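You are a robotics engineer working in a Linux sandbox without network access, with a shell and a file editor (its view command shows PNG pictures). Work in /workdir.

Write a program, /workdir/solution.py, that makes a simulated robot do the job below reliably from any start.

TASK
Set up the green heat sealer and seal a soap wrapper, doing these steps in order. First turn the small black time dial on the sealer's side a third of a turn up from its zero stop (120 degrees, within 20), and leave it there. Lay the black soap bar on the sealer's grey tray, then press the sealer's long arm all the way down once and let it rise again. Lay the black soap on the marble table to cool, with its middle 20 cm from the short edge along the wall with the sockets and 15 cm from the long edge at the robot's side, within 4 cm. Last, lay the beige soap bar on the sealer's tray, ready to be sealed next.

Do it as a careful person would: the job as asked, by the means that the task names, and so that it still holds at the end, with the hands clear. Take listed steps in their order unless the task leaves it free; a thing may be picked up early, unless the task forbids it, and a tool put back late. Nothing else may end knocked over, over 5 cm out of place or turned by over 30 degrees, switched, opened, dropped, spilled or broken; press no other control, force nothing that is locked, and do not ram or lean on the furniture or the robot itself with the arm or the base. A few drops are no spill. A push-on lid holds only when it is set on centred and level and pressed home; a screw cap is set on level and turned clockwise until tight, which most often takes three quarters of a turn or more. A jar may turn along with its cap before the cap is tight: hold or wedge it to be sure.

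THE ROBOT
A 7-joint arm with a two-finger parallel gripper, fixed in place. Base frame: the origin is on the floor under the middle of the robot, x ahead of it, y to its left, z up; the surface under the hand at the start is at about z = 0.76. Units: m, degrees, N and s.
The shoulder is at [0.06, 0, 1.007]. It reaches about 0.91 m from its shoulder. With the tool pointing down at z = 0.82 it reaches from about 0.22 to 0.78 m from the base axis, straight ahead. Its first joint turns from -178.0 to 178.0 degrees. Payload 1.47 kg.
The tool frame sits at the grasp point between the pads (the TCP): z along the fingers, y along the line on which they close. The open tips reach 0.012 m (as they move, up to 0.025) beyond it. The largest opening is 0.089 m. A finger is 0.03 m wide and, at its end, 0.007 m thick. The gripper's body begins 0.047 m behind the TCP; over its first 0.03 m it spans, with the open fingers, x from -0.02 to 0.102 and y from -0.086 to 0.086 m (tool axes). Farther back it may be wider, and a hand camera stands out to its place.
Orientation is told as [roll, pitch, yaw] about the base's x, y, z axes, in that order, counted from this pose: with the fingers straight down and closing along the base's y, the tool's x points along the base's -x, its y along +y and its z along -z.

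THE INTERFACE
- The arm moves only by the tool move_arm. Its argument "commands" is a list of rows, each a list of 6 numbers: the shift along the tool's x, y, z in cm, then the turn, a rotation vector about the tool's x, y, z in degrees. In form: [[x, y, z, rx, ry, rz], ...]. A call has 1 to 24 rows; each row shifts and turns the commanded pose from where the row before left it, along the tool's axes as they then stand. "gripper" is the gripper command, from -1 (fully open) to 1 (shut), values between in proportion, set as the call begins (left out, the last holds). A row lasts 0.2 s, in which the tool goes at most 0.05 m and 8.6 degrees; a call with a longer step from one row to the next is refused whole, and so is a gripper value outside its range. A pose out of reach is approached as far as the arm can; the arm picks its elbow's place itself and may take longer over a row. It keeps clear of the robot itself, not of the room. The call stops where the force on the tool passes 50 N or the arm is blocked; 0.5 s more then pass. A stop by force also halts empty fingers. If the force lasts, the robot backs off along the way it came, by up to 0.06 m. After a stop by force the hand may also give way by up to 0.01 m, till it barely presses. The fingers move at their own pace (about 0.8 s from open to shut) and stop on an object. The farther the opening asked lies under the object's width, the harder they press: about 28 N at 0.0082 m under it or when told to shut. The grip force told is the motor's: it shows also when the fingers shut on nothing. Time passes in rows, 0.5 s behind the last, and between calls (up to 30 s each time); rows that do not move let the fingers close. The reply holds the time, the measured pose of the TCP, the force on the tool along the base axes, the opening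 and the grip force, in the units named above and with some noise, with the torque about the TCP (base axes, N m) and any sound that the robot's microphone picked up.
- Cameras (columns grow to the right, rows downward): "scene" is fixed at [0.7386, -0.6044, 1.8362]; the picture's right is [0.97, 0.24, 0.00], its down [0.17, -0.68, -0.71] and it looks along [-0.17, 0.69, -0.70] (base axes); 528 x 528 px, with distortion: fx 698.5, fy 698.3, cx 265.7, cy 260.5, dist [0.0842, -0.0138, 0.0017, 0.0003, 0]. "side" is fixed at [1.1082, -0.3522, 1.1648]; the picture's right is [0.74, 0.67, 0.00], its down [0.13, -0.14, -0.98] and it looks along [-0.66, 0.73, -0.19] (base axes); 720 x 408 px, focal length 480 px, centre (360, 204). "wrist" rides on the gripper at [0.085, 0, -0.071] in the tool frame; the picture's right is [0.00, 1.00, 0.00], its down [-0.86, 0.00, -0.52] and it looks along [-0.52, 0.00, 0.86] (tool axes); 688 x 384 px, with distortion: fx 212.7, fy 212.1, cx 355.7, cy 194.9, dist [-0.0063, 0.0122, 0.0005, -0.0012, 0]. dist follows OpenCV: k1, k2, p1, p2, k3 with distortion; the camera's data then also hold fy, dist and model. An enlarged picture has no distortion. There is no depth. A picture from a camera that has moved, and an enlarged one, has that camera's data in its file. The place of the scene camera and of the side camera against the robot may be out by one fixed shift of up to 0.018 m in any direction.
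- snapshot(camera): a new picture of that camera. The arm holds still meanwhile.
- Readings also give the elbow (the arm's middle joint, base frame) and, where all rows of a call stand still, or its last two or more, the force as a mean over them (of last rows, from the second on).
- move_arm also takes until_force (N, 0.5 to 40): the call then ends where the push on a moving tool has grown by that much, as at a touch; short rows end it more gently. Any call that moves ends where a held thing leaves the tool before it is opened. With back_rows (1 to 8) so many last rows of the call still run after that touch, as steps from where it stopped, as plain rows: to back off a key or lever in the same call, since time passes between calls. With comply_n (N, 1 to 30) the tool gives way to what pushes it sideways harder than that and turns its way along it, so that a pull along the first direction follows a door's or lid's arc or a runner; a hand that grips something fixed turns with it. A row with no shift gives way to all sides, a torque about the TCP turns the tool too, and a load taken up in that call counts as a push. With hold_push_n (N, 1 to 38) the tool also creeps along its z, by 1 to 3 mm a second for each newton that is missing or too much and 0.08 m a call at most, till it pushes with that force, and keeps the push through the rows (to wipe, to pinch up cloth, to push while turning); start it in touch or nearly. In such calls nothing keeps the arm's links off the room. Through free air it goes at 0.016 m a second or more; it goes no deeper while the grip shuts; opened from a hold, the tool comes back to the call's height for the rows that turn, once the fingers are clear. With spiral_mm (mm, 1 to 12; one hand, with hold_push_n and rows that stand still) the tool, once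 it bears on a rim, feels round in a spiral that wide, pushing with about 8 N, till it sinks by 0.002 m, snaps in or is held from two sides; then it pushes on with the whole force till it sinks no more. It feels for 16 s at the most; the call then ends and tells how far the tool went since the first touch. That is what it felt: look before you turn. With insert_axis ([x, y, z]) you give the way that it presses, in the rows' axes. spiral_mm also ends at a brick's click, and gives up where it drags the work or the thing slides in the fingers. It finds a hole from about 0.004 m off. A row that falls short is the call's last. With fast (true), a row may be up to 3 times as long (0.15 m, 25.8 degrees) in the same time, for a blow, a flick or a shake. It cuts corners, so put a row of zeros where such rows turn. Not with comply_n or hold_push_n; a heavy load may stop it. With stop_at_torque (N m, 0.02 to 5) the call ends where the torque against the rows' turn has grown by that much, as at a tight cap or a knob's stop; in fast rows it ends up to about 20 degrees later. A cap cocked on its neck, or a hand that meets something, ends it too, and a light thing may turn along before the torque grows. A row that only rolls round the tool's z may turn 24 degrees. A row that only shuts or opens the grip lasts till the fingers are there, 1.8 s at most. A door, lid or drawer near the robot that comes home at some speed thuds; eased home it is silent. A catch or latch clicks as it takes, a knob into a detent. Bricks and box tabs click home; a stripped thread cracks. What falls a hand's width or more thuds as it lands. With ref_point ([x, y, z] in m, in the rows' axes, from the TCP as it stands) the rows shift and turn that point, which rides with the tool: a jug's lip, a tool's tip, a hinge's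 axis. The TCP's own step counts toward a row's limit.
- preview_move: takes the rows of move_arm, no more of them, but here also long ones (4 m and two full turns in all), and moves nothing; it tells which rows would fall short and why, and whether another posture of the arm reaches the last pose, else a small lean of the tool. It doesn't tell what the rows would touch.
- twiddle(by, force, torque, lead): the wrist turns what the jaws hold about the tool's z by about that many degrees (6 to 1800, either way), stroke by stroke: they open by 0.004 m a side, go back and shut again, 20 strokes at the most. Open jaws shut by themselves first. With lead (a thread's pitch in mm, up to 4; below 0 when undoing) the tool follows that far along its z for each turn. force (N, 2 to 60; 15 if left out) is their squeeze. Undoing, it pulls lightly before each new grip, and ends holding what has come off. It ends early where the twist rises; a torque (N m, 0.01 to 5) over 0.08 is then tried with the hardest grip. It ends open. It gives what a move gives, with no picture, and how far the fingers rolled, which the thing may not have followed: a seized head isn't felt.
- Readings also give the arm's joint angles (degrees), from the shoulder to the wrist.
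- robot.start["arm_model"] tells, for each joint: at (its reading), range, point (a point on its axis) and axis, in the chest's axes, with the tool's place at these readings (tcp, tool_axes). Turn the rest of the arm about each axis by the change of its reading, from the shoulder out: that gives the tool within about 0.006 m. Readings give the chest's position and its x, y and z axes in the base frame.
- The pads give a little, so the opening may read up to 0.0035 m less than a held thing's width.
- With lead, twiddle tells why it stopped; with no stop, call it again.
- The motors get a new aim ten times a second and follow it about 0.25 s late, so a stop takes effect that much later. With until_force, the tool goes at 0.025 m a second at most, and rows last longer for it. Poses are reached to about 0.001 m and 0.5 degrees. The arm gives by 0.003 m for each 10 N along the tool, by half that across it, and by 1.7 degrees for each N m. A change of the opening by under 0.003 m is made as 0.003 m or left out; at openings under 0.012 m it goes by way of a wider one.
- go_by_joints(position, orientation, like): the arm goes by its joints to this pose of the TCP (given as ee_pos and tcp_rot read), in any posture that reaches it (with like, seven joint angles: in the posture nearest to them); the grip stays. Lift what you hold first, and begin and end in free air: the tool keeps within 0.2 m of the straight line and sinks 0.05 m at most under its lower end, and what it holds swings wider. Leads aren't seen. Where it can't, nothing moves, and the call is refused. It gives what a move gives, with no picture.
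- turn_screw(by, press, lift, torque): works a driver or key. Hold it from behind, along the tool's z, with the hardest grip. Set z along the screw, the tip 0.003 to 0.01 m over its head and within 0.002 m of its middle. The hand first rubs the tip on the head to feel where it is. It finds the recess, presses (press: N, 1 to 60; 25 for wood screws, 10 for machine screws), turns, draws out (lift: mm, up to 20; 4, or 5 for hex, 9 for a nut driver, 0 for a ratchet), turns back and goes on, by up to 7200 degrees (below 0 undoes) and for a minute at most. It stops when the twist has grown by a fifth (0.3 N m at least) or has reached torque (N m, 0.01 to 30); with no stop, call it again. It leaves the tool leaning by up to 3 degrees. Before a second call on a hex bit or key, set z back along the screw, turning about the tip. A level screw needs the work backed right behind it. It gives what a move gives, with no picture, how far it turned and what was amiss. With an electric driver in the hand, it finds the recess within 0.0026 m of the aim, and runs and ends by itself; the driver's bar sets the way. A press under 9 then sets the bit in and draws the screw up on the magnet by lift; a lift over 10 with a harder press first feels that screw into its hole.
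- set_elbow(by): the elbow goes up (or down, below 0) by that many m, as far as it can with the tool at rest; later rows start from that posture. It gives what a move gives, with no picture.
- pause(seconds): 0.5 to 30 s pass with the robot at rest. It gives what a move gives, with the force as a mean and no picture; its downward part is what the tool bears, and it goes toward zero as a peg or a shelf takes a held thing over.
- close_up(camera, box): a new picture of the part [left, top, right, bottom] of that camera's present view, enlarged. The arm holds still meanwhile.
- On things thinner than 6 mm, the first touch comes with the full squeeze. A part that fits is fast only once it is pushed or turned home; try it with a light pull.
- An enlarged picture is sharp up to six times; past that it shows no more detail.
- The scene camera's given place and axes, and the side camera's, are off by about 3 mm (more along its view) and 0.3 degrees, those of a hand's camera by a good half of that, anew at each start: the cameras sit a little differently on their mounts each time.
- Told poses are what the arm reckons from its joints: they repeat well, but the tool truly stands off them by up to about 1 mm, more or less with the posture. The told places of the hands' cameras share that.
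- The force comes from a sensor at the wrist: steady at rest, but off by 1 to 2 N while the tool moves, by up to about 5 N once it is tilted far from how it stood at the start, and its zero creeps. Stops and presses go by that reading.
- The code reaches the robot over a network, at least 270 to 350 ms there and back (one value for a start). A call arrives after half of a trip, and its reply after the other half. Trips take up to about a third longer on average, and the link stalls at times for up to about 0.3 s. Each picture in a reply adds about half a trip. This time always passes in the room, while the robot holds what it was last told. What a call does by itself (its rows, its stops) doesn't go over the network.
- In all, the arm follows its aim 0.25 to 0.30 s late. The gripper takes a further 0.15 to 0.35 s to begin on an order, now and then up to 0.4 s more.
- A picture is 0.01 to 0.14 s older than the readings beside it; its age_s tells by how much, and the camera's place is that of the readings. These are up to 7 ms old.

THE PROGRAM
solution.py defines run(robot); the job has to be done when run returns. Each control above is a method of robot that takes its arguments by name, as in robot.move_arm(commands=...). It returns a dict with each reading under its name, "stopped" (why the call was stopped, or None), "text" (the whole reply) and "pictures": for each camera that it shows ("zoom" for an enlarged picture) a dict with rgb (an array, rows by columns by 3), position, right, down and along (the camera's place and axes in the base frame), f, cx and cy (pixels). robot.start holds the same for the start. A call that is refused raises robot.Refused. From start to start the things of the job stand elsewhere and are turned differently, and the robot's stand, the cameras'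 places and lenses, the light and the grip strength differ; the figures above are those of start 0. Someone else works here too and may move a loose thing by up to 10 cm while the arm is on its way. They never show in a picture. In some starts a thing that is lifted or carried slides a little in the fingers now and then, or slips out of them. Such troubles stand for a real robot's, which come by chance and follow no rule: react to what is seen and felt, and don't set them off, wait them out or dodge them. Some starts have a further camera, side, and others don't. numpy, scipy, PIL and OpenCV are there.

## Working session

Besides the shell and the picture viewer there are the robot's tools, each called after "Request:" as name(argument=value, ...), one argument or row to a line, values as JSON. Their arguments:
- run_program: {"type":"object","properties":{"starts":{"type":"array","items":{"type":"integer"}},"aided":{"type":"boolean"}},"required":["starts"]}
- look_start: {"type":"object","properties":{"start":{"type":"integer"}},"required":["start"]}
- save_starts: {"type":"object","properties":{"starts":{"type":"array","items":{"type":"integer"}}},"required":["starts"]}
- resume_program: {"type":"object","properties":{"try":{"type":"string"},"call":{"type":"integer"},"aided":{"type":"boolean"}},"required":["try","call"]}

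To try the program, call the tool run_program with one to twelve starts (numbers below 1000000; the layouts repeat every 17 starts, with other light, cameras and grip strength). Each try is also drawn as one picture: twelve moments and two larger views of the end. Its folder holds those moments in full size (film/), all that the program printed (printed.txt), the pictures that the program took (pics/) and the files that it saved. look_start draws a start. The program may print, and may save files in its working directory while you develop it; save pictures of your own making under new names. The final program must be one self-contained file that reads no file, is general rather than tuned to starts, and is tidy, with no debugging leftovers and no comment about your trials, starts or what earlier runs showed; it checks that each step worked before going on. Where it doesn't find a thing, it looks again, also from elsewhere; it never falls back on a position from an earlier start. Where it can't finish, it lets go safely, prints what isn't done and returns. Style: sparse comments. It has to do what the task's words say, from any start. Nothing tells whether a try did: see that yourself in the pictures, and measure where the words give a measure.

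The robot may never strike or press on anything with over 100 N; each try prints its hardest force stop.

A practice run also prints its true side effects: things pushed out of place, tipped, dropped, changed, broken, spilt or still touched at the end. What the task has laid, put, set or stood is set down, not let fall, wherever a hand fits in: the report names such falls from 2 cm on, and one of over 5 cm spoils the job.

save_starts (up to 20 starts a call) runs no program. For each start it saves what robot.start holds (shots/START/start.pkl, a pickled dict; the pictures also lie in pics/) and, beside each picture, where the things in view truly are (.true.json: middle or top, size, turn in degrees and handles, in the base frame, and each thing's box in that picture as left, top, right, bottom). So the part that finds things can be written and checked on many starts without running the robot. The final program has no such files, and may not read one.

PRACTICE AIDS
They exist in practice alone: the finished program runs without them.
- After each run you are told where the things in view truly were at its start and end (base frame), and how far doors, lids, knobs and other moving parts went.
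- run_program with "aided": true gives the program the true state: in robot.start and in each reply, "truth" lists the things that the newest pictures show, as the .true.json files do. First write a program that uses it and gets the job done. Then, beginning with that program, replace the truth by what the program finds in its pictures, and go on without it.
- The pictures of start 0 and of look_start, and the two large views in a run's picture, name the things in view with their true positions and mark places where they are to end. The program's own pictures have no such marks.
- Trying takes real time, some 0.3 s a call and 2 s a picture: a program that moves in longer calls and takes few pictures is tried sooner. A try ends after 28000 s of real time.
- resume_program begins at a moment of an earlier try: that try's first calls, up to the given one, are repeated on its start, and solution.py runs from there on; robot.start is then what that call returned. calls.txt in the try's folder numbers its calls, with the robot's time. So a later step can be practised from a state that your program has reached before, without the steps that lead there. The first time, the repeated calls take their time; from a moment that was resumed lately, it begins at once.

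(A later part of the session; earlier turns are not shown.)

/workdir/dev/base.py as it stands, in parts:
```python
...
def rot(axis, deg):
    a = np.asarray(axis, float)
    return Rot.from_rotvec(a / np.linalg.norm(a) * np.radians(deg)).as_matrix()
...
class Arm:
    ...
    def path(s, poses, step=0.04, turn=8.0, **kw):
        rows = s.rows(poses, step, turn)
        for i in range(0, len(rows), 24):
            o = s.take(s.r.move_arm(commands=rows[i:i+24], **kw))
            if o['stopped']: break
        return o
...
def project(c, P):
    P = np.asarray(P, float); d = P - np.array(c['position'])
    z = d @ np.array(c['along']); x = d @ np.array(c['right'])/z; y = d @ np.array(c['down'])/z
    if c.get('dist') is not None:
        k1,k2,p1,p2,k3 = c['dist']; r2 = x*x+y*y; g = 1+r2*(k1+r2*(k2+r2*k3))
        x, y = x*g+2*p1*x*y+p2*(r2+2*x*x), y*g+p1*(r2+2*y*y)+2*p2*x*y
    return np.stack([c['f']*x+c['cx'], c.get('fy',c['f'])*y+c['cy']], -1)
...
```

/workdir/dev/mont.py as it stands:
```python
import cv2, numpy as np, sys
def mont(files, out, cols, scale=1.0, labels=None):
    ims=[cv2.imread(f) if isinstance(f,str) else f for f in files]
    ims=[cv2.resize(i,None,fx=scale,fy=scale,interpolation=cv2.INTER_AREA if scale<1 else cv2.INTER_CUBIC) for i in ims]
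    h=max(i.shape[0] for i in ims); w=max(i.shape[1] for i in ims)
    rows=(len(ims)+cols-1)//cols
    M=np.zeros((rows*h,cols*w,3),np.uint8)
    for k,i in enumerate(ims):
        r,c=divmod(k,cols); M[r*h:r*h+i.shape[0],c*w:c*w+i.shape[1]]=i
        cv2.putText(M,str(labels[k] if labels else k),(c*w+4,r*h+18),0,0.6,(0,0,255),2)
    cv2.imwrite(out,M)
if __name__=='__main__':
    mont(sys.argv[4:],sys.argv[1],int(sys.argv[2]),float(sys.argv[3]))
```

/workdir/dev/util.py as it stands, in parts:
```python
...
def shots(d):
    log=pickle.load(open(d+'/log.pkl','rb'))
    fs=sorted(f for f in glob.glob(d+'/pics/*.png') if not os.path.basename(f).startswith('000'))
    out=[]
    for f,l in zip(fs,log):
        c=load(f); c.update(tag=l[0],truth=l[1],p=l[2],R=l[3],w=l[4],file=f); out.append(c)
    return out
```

View /workdir/dev/m1.png

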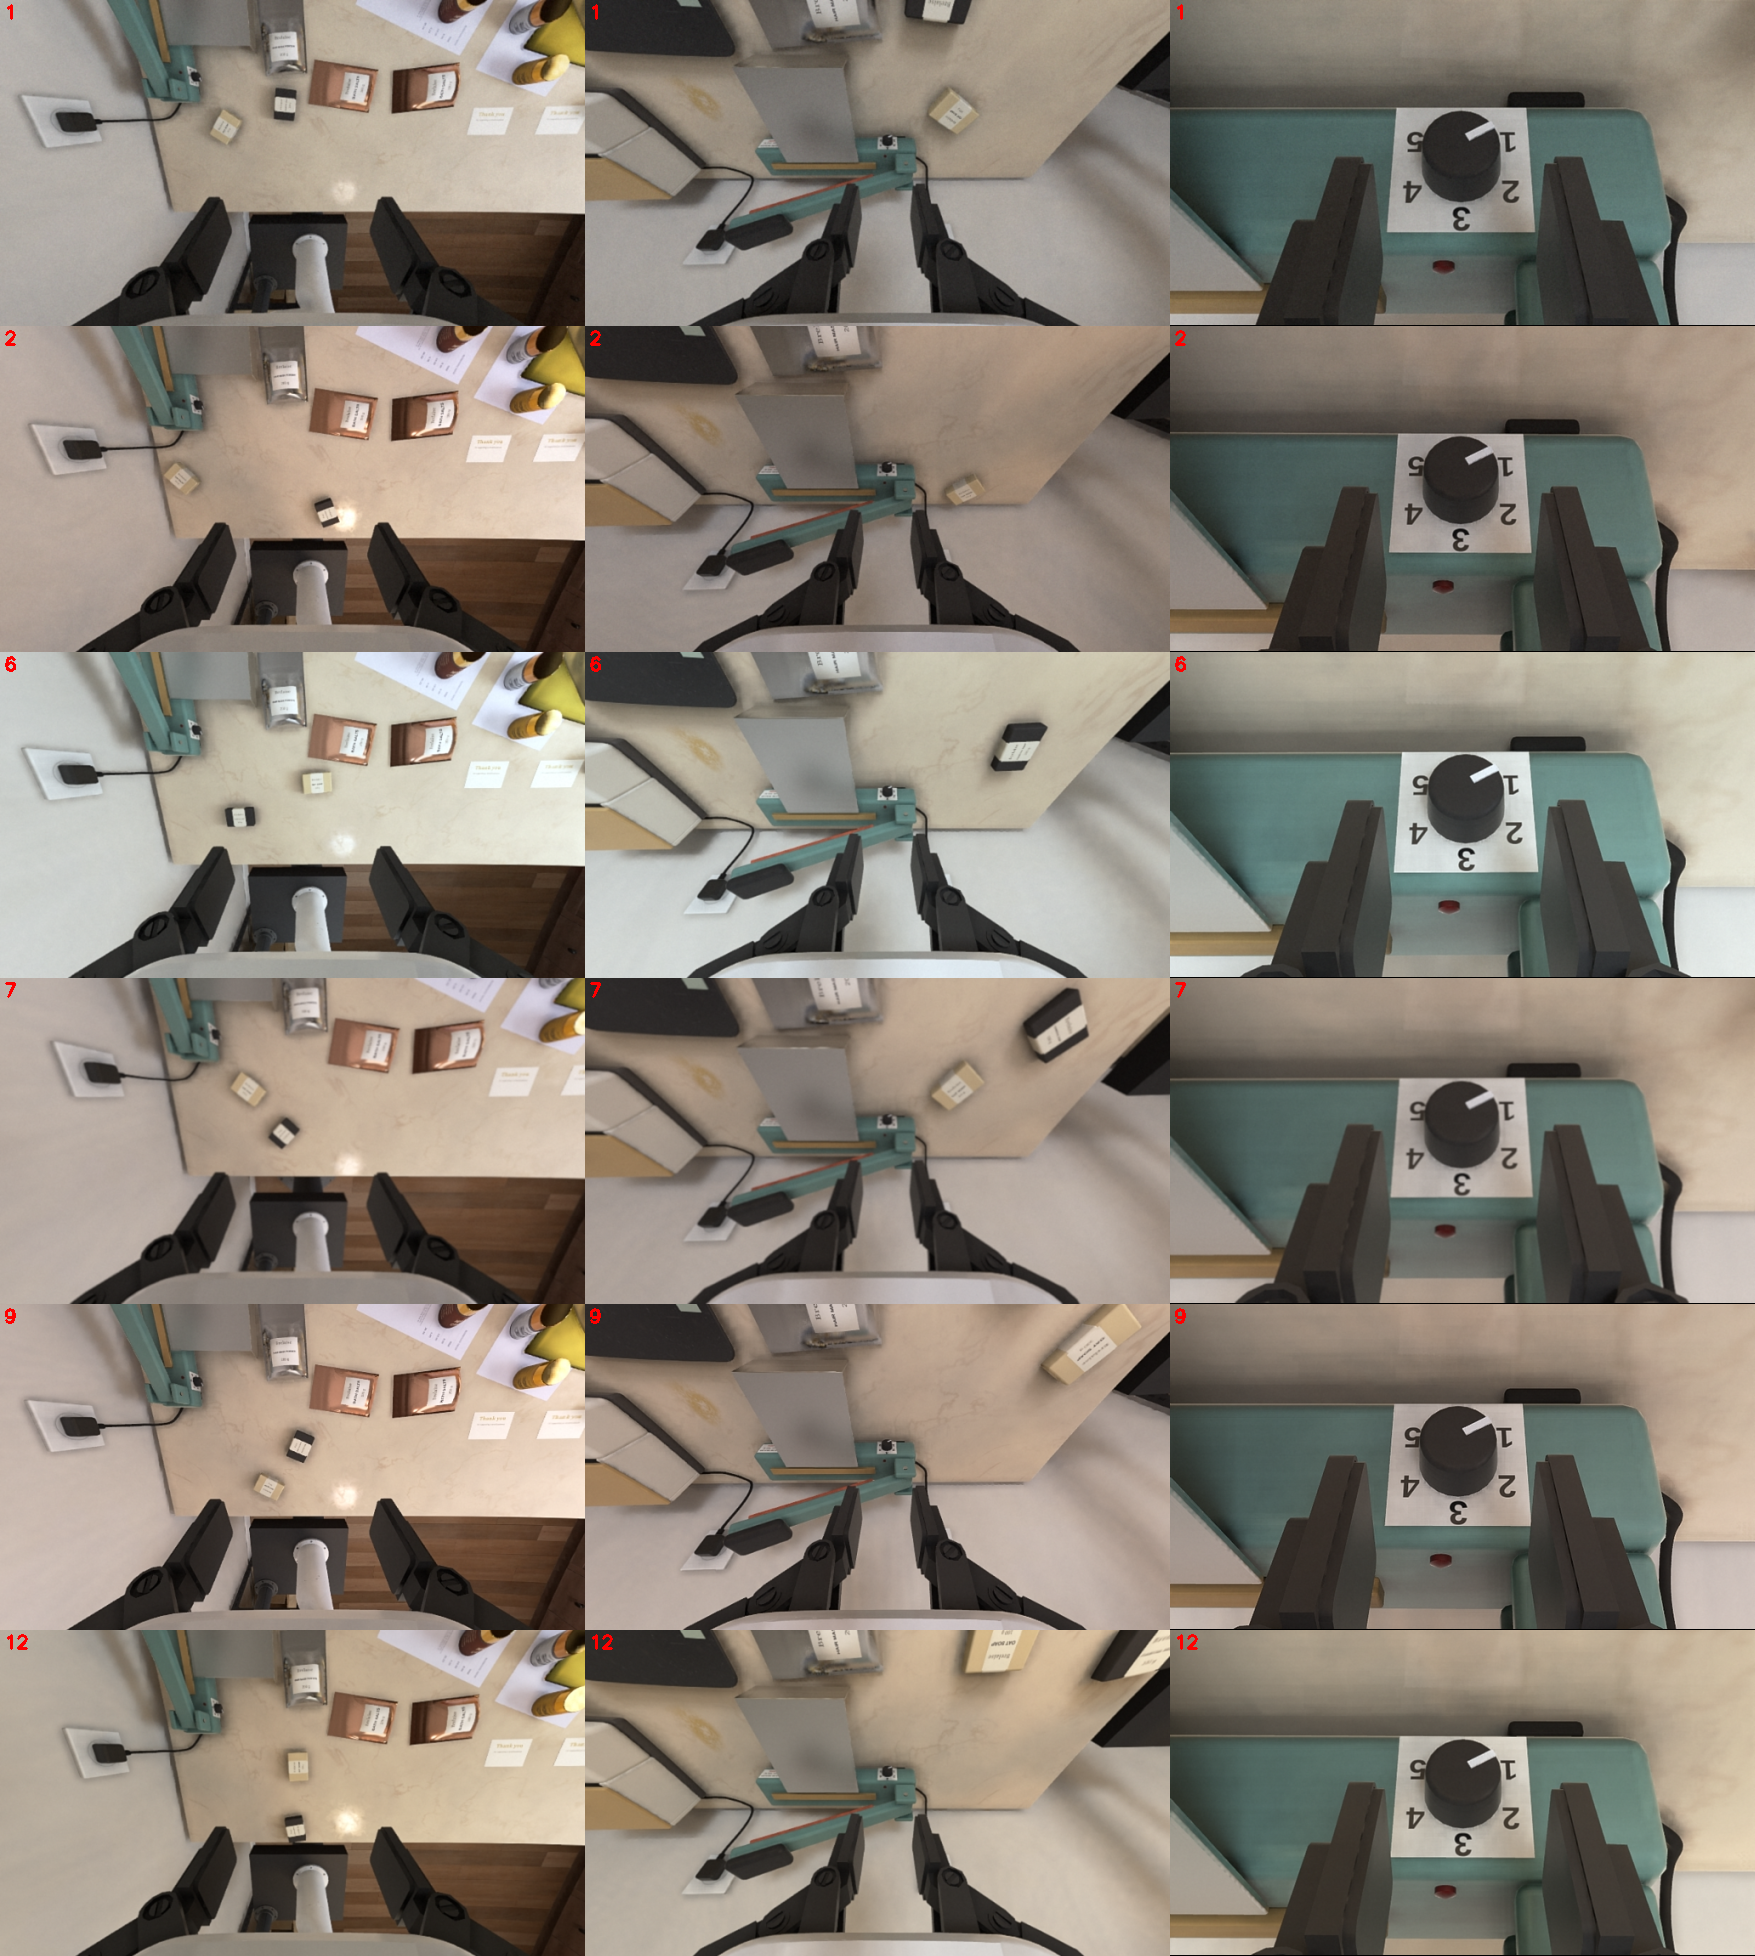

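```bash
cd /workdir; python3 - <<'E'
import sys; sys.path.insert(0,'dev')
from util import *
np.set_printoptions(precision=2,suppress=True,linewidth=200)
S={i:shots(f'runs/005_start{i}') for i in range(1,13)}
def feat(rgb):
    l=np.log(cv2.GaussianBlur(rgb.astype(np.float32),(0,0),0.7)+4)
    return np.dstack([l.mean(2),l[...,0]-l[...,1],l[...,1]-l[...,2]])
def samp(c,F,P):
    uv=np.round(project(c,P)).astype(int); ok=(uv[:,0]>=0)&(uv[:,0]<F.shape[1])&(uv[:,1]>=0)&(uv[:,1]<F.shape[0])
    return np.median(F[uv[ok,1],uv[ok,0]],0)
g=lambda xs,ys,z:np.array([[x,y,z] for x in xs for y in ys])
ims=[]
for i in S:
    c=S[i][0]; F=feat(c['rgb'])
    D=np.array([t['pivot'] for t in c['truth'] if t['name']=='sealer time dial'][0])
    m=samp(c,F,g(np.linspace(0.3,0.55,20),np.linspace(-0.2,0.3,20),0.76))
    out=[i,'marble',m,'teal',samp(c,F,D+g(np.linspace(0,0.04,5),[0.01,0.015],0.025))-m,'tray',samp(c,F,D+g(np.linspace(0.07,0.1,5),[-0.1,-0.05],0.028))-m]
    for h in [c]+[h for h in S[i] if h['tag']=='hover']:
      F=feat(h['rgb'])
      for t in c['truth']:
        if t['name']=='soap bar':
            if h is not c and np.linalg.norm(project(h,t['centre'])-[350,200])>80: continue
            R=rot([0,0,1],t['yaw']); C=np.array(t['centre'])
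            e=samp(h,F,C+g([-.033,-.028,.028,.033],np.linspace(-.02,.02,5),0.012)@R.T)
            b=samp(h,F,C+g(np.linspace(-.014,.014,5),np.linspace(-.022,.022,7),0.012)@R.T)
            r=samp(h,F,C+np.array([[np.cos(a)*0.06,np.sin(a)*0.05,-0.012] for a in np.arange(0,6.28,0.2)])@R.T)
            if e[0]-m[0]>-0.7: out+=['| E',e-m,'B',b-m,'ring',r-m]
            elif h is c: out+=['| K',e-m]
    print(*out)
    if i in (2,4,12):
      for h in [S[i][0],S[i][-1]]:
        F=feat(h['rgb'])-m
        ims+=[h['rgb'][...,::-1].copy()]+[cv2.applyColorMap(np.clip(128+F[...,k]*400,0,255).astype(np.uint8),cv2.COLORMAP_JET) for k in (1,2)]
mont(ims,'dev/m1.png',3,0.75)
E
```

```text
1 marble [5.14 0.07 0.12] teal [-0.63 -0.32 -0.07] tray [-0.34 -0.05 -0.08] | K [-1.28 -0.01 -0.08] | E [-0.08  0.02  0.11] B [ 0.09 -0.04 -0.04] ring [-0.14  0.01  0.  ] | E [-0.2   0.03  0.11] B [-0.   -0.05 -0.05] ring [-0.28  0.01  0.01]
2 marble [5.15 0.14 0.14] teal [-0.68 -0.31 -0.06] tray [-0.42 -0.07 -0.06] | K [-1.04  0.04 -0.03] | E [-0.17  0.02  0.12] B [ 0.   -0.03 -0.02] ring [-0.23  0.    0.01] | E [-0.49  0.01  0.11] B [-0.28 -0.05 -0.04] ring [-0.53 -0.   -0.  ]
3 marble [5.24 0.11 0.13] teal [-0.73 -0.3  -0.07] tray [-0.31 -0.07 -0.09] | K [-1.06  0.   -0.07] | E [-0.16  0.02  0.09] B [ 0.03 -0.04 -0.03] ring [-0.2  0.   0. ]
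4 marble [5.17 0.12 0.12] teal [-0.77 -0.3  -0.07] tray [-0.62 -0.01 -0.01] | K [-1.4   0.02 -0.06] | E [-0.14  0.03  0.11] B [ 0.   -0.04 -0.03] ring [-0.26  0.02  0.02]
5 marble [5.07 0.09 0.12] teal [-0.66 -0.34 -0.08] tray [-0.32 -0.08 -0.09] | K [-1.    0.03 -0.03] | E [0.05 0.03 0.11] B [ 0.21 -0.05 -0.03] ring [-0.04  0.01  0.01] | E [-0.06  0.01  0.09] B [ 0.15 -0.06 -0.04] ring [-0.1   0.01  0.01]
6 marble [5.28 0.03 0.11] teal [-0.67 -0.29 -0.06] tray [-0.28 -0.05 -0.09] | K [-1.3  -0.02 -0.1 ] | E [0.01 0.01 0.09] B [ 0.15 -0.05 -0.06] ring [-0.04  0.    0.  ] | E [0.08 0.01 0.1 ] B [ 0.24 -0.05 -0.07] ring [0.04 0.01 0.  ]
7 marble [5.17 0.12 0.13] teal [-0.72 -0.31 -0.07] tray [-0.36 -0.06 -0.09] | K [-1.22 -0.01 -0.07] | E [-0.08  0.03  0.11] B [ 0.08 -0.05 -0.03] ring [-0.16  0.02  0.  ] | E [-0.2   0.02  0.1 ] B [-0.   -0.05 -0.04] ring [-0.27  0.01 -0.  ]
8 marble [5.26 0.08 0.13] teal [-0.69 -0.3  -0.07] tray [-0.47 -0.02 -0.05] | K [-1.23  0.01 -0.05] | E [0.04 0.01 0.08] B [ 0.16 -0.05 -0.06] ring [ 0.01 -0.    0.  ] | E [0.   0.01 0.09] B [ 0.15 -0.05 -0.07] ring [-0.03  0.    0.  ]
9 marble [5.17 0.13 0.13] teal [-0.69 -0.31 -0.07] tray [-0.31 -0.06 -0.09] | K [-1.16  0.01 -0.08] | E [-0.07  0.02  0.1 ] B [ 0.09 -0.05 -0.04] ring [-0.17  0.01  0.01] | E [-0.18  0.02  0.09] B [ 0.   -0.06 -0.05] ring [-0.21  0.01  0.01]
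10 marble [5.18 0.12 0.13] teal [-0.71 -0.32 -0.07] tray [-0.38 -0.06 -0.08] | K [-1.06 -0.   -0.07] | E [0.04 0.01 0.1 ] B [ 0.18 -0.05 -0.05] ring [-0.02  0.01  0.02] | E [0.03 0.01 0.11] B [ 0.21 -0.06 -0.06] ring [-0.02  0.01  0.02]
11 marble [5.07 0.08 0.13] teal [-0.71 -0.33 -0.07] tray [-0.42 -0.06 -0.08] | K [-1.26 -0.01 -0.09] | E [-0.08  0.03  0.11] B [ 0.1  -0.04 -0.03] ring [-0.13  0.01  0.  ] | E [-0.19  0.02  0.1 ] B [-0.01 -0.05 -0.04] ring [-0.23  0.   -0.  ]
12 marble [5.08 0.12 0.18] teal [-0.77 -0.33 -0.08] tray [-0.34 -0.07 -0.09] | K [-1.11  0.01 -0.05] | E [0.02 0.02 0.1 ] B [ 0.18 -0.05 -0.03] ring [-0.05  0.02  0.  ] | E [0.02 0.02 0.09] B [ 0.21 -0.06 -0.05] ring [-0.01  0.01  0.01]
```

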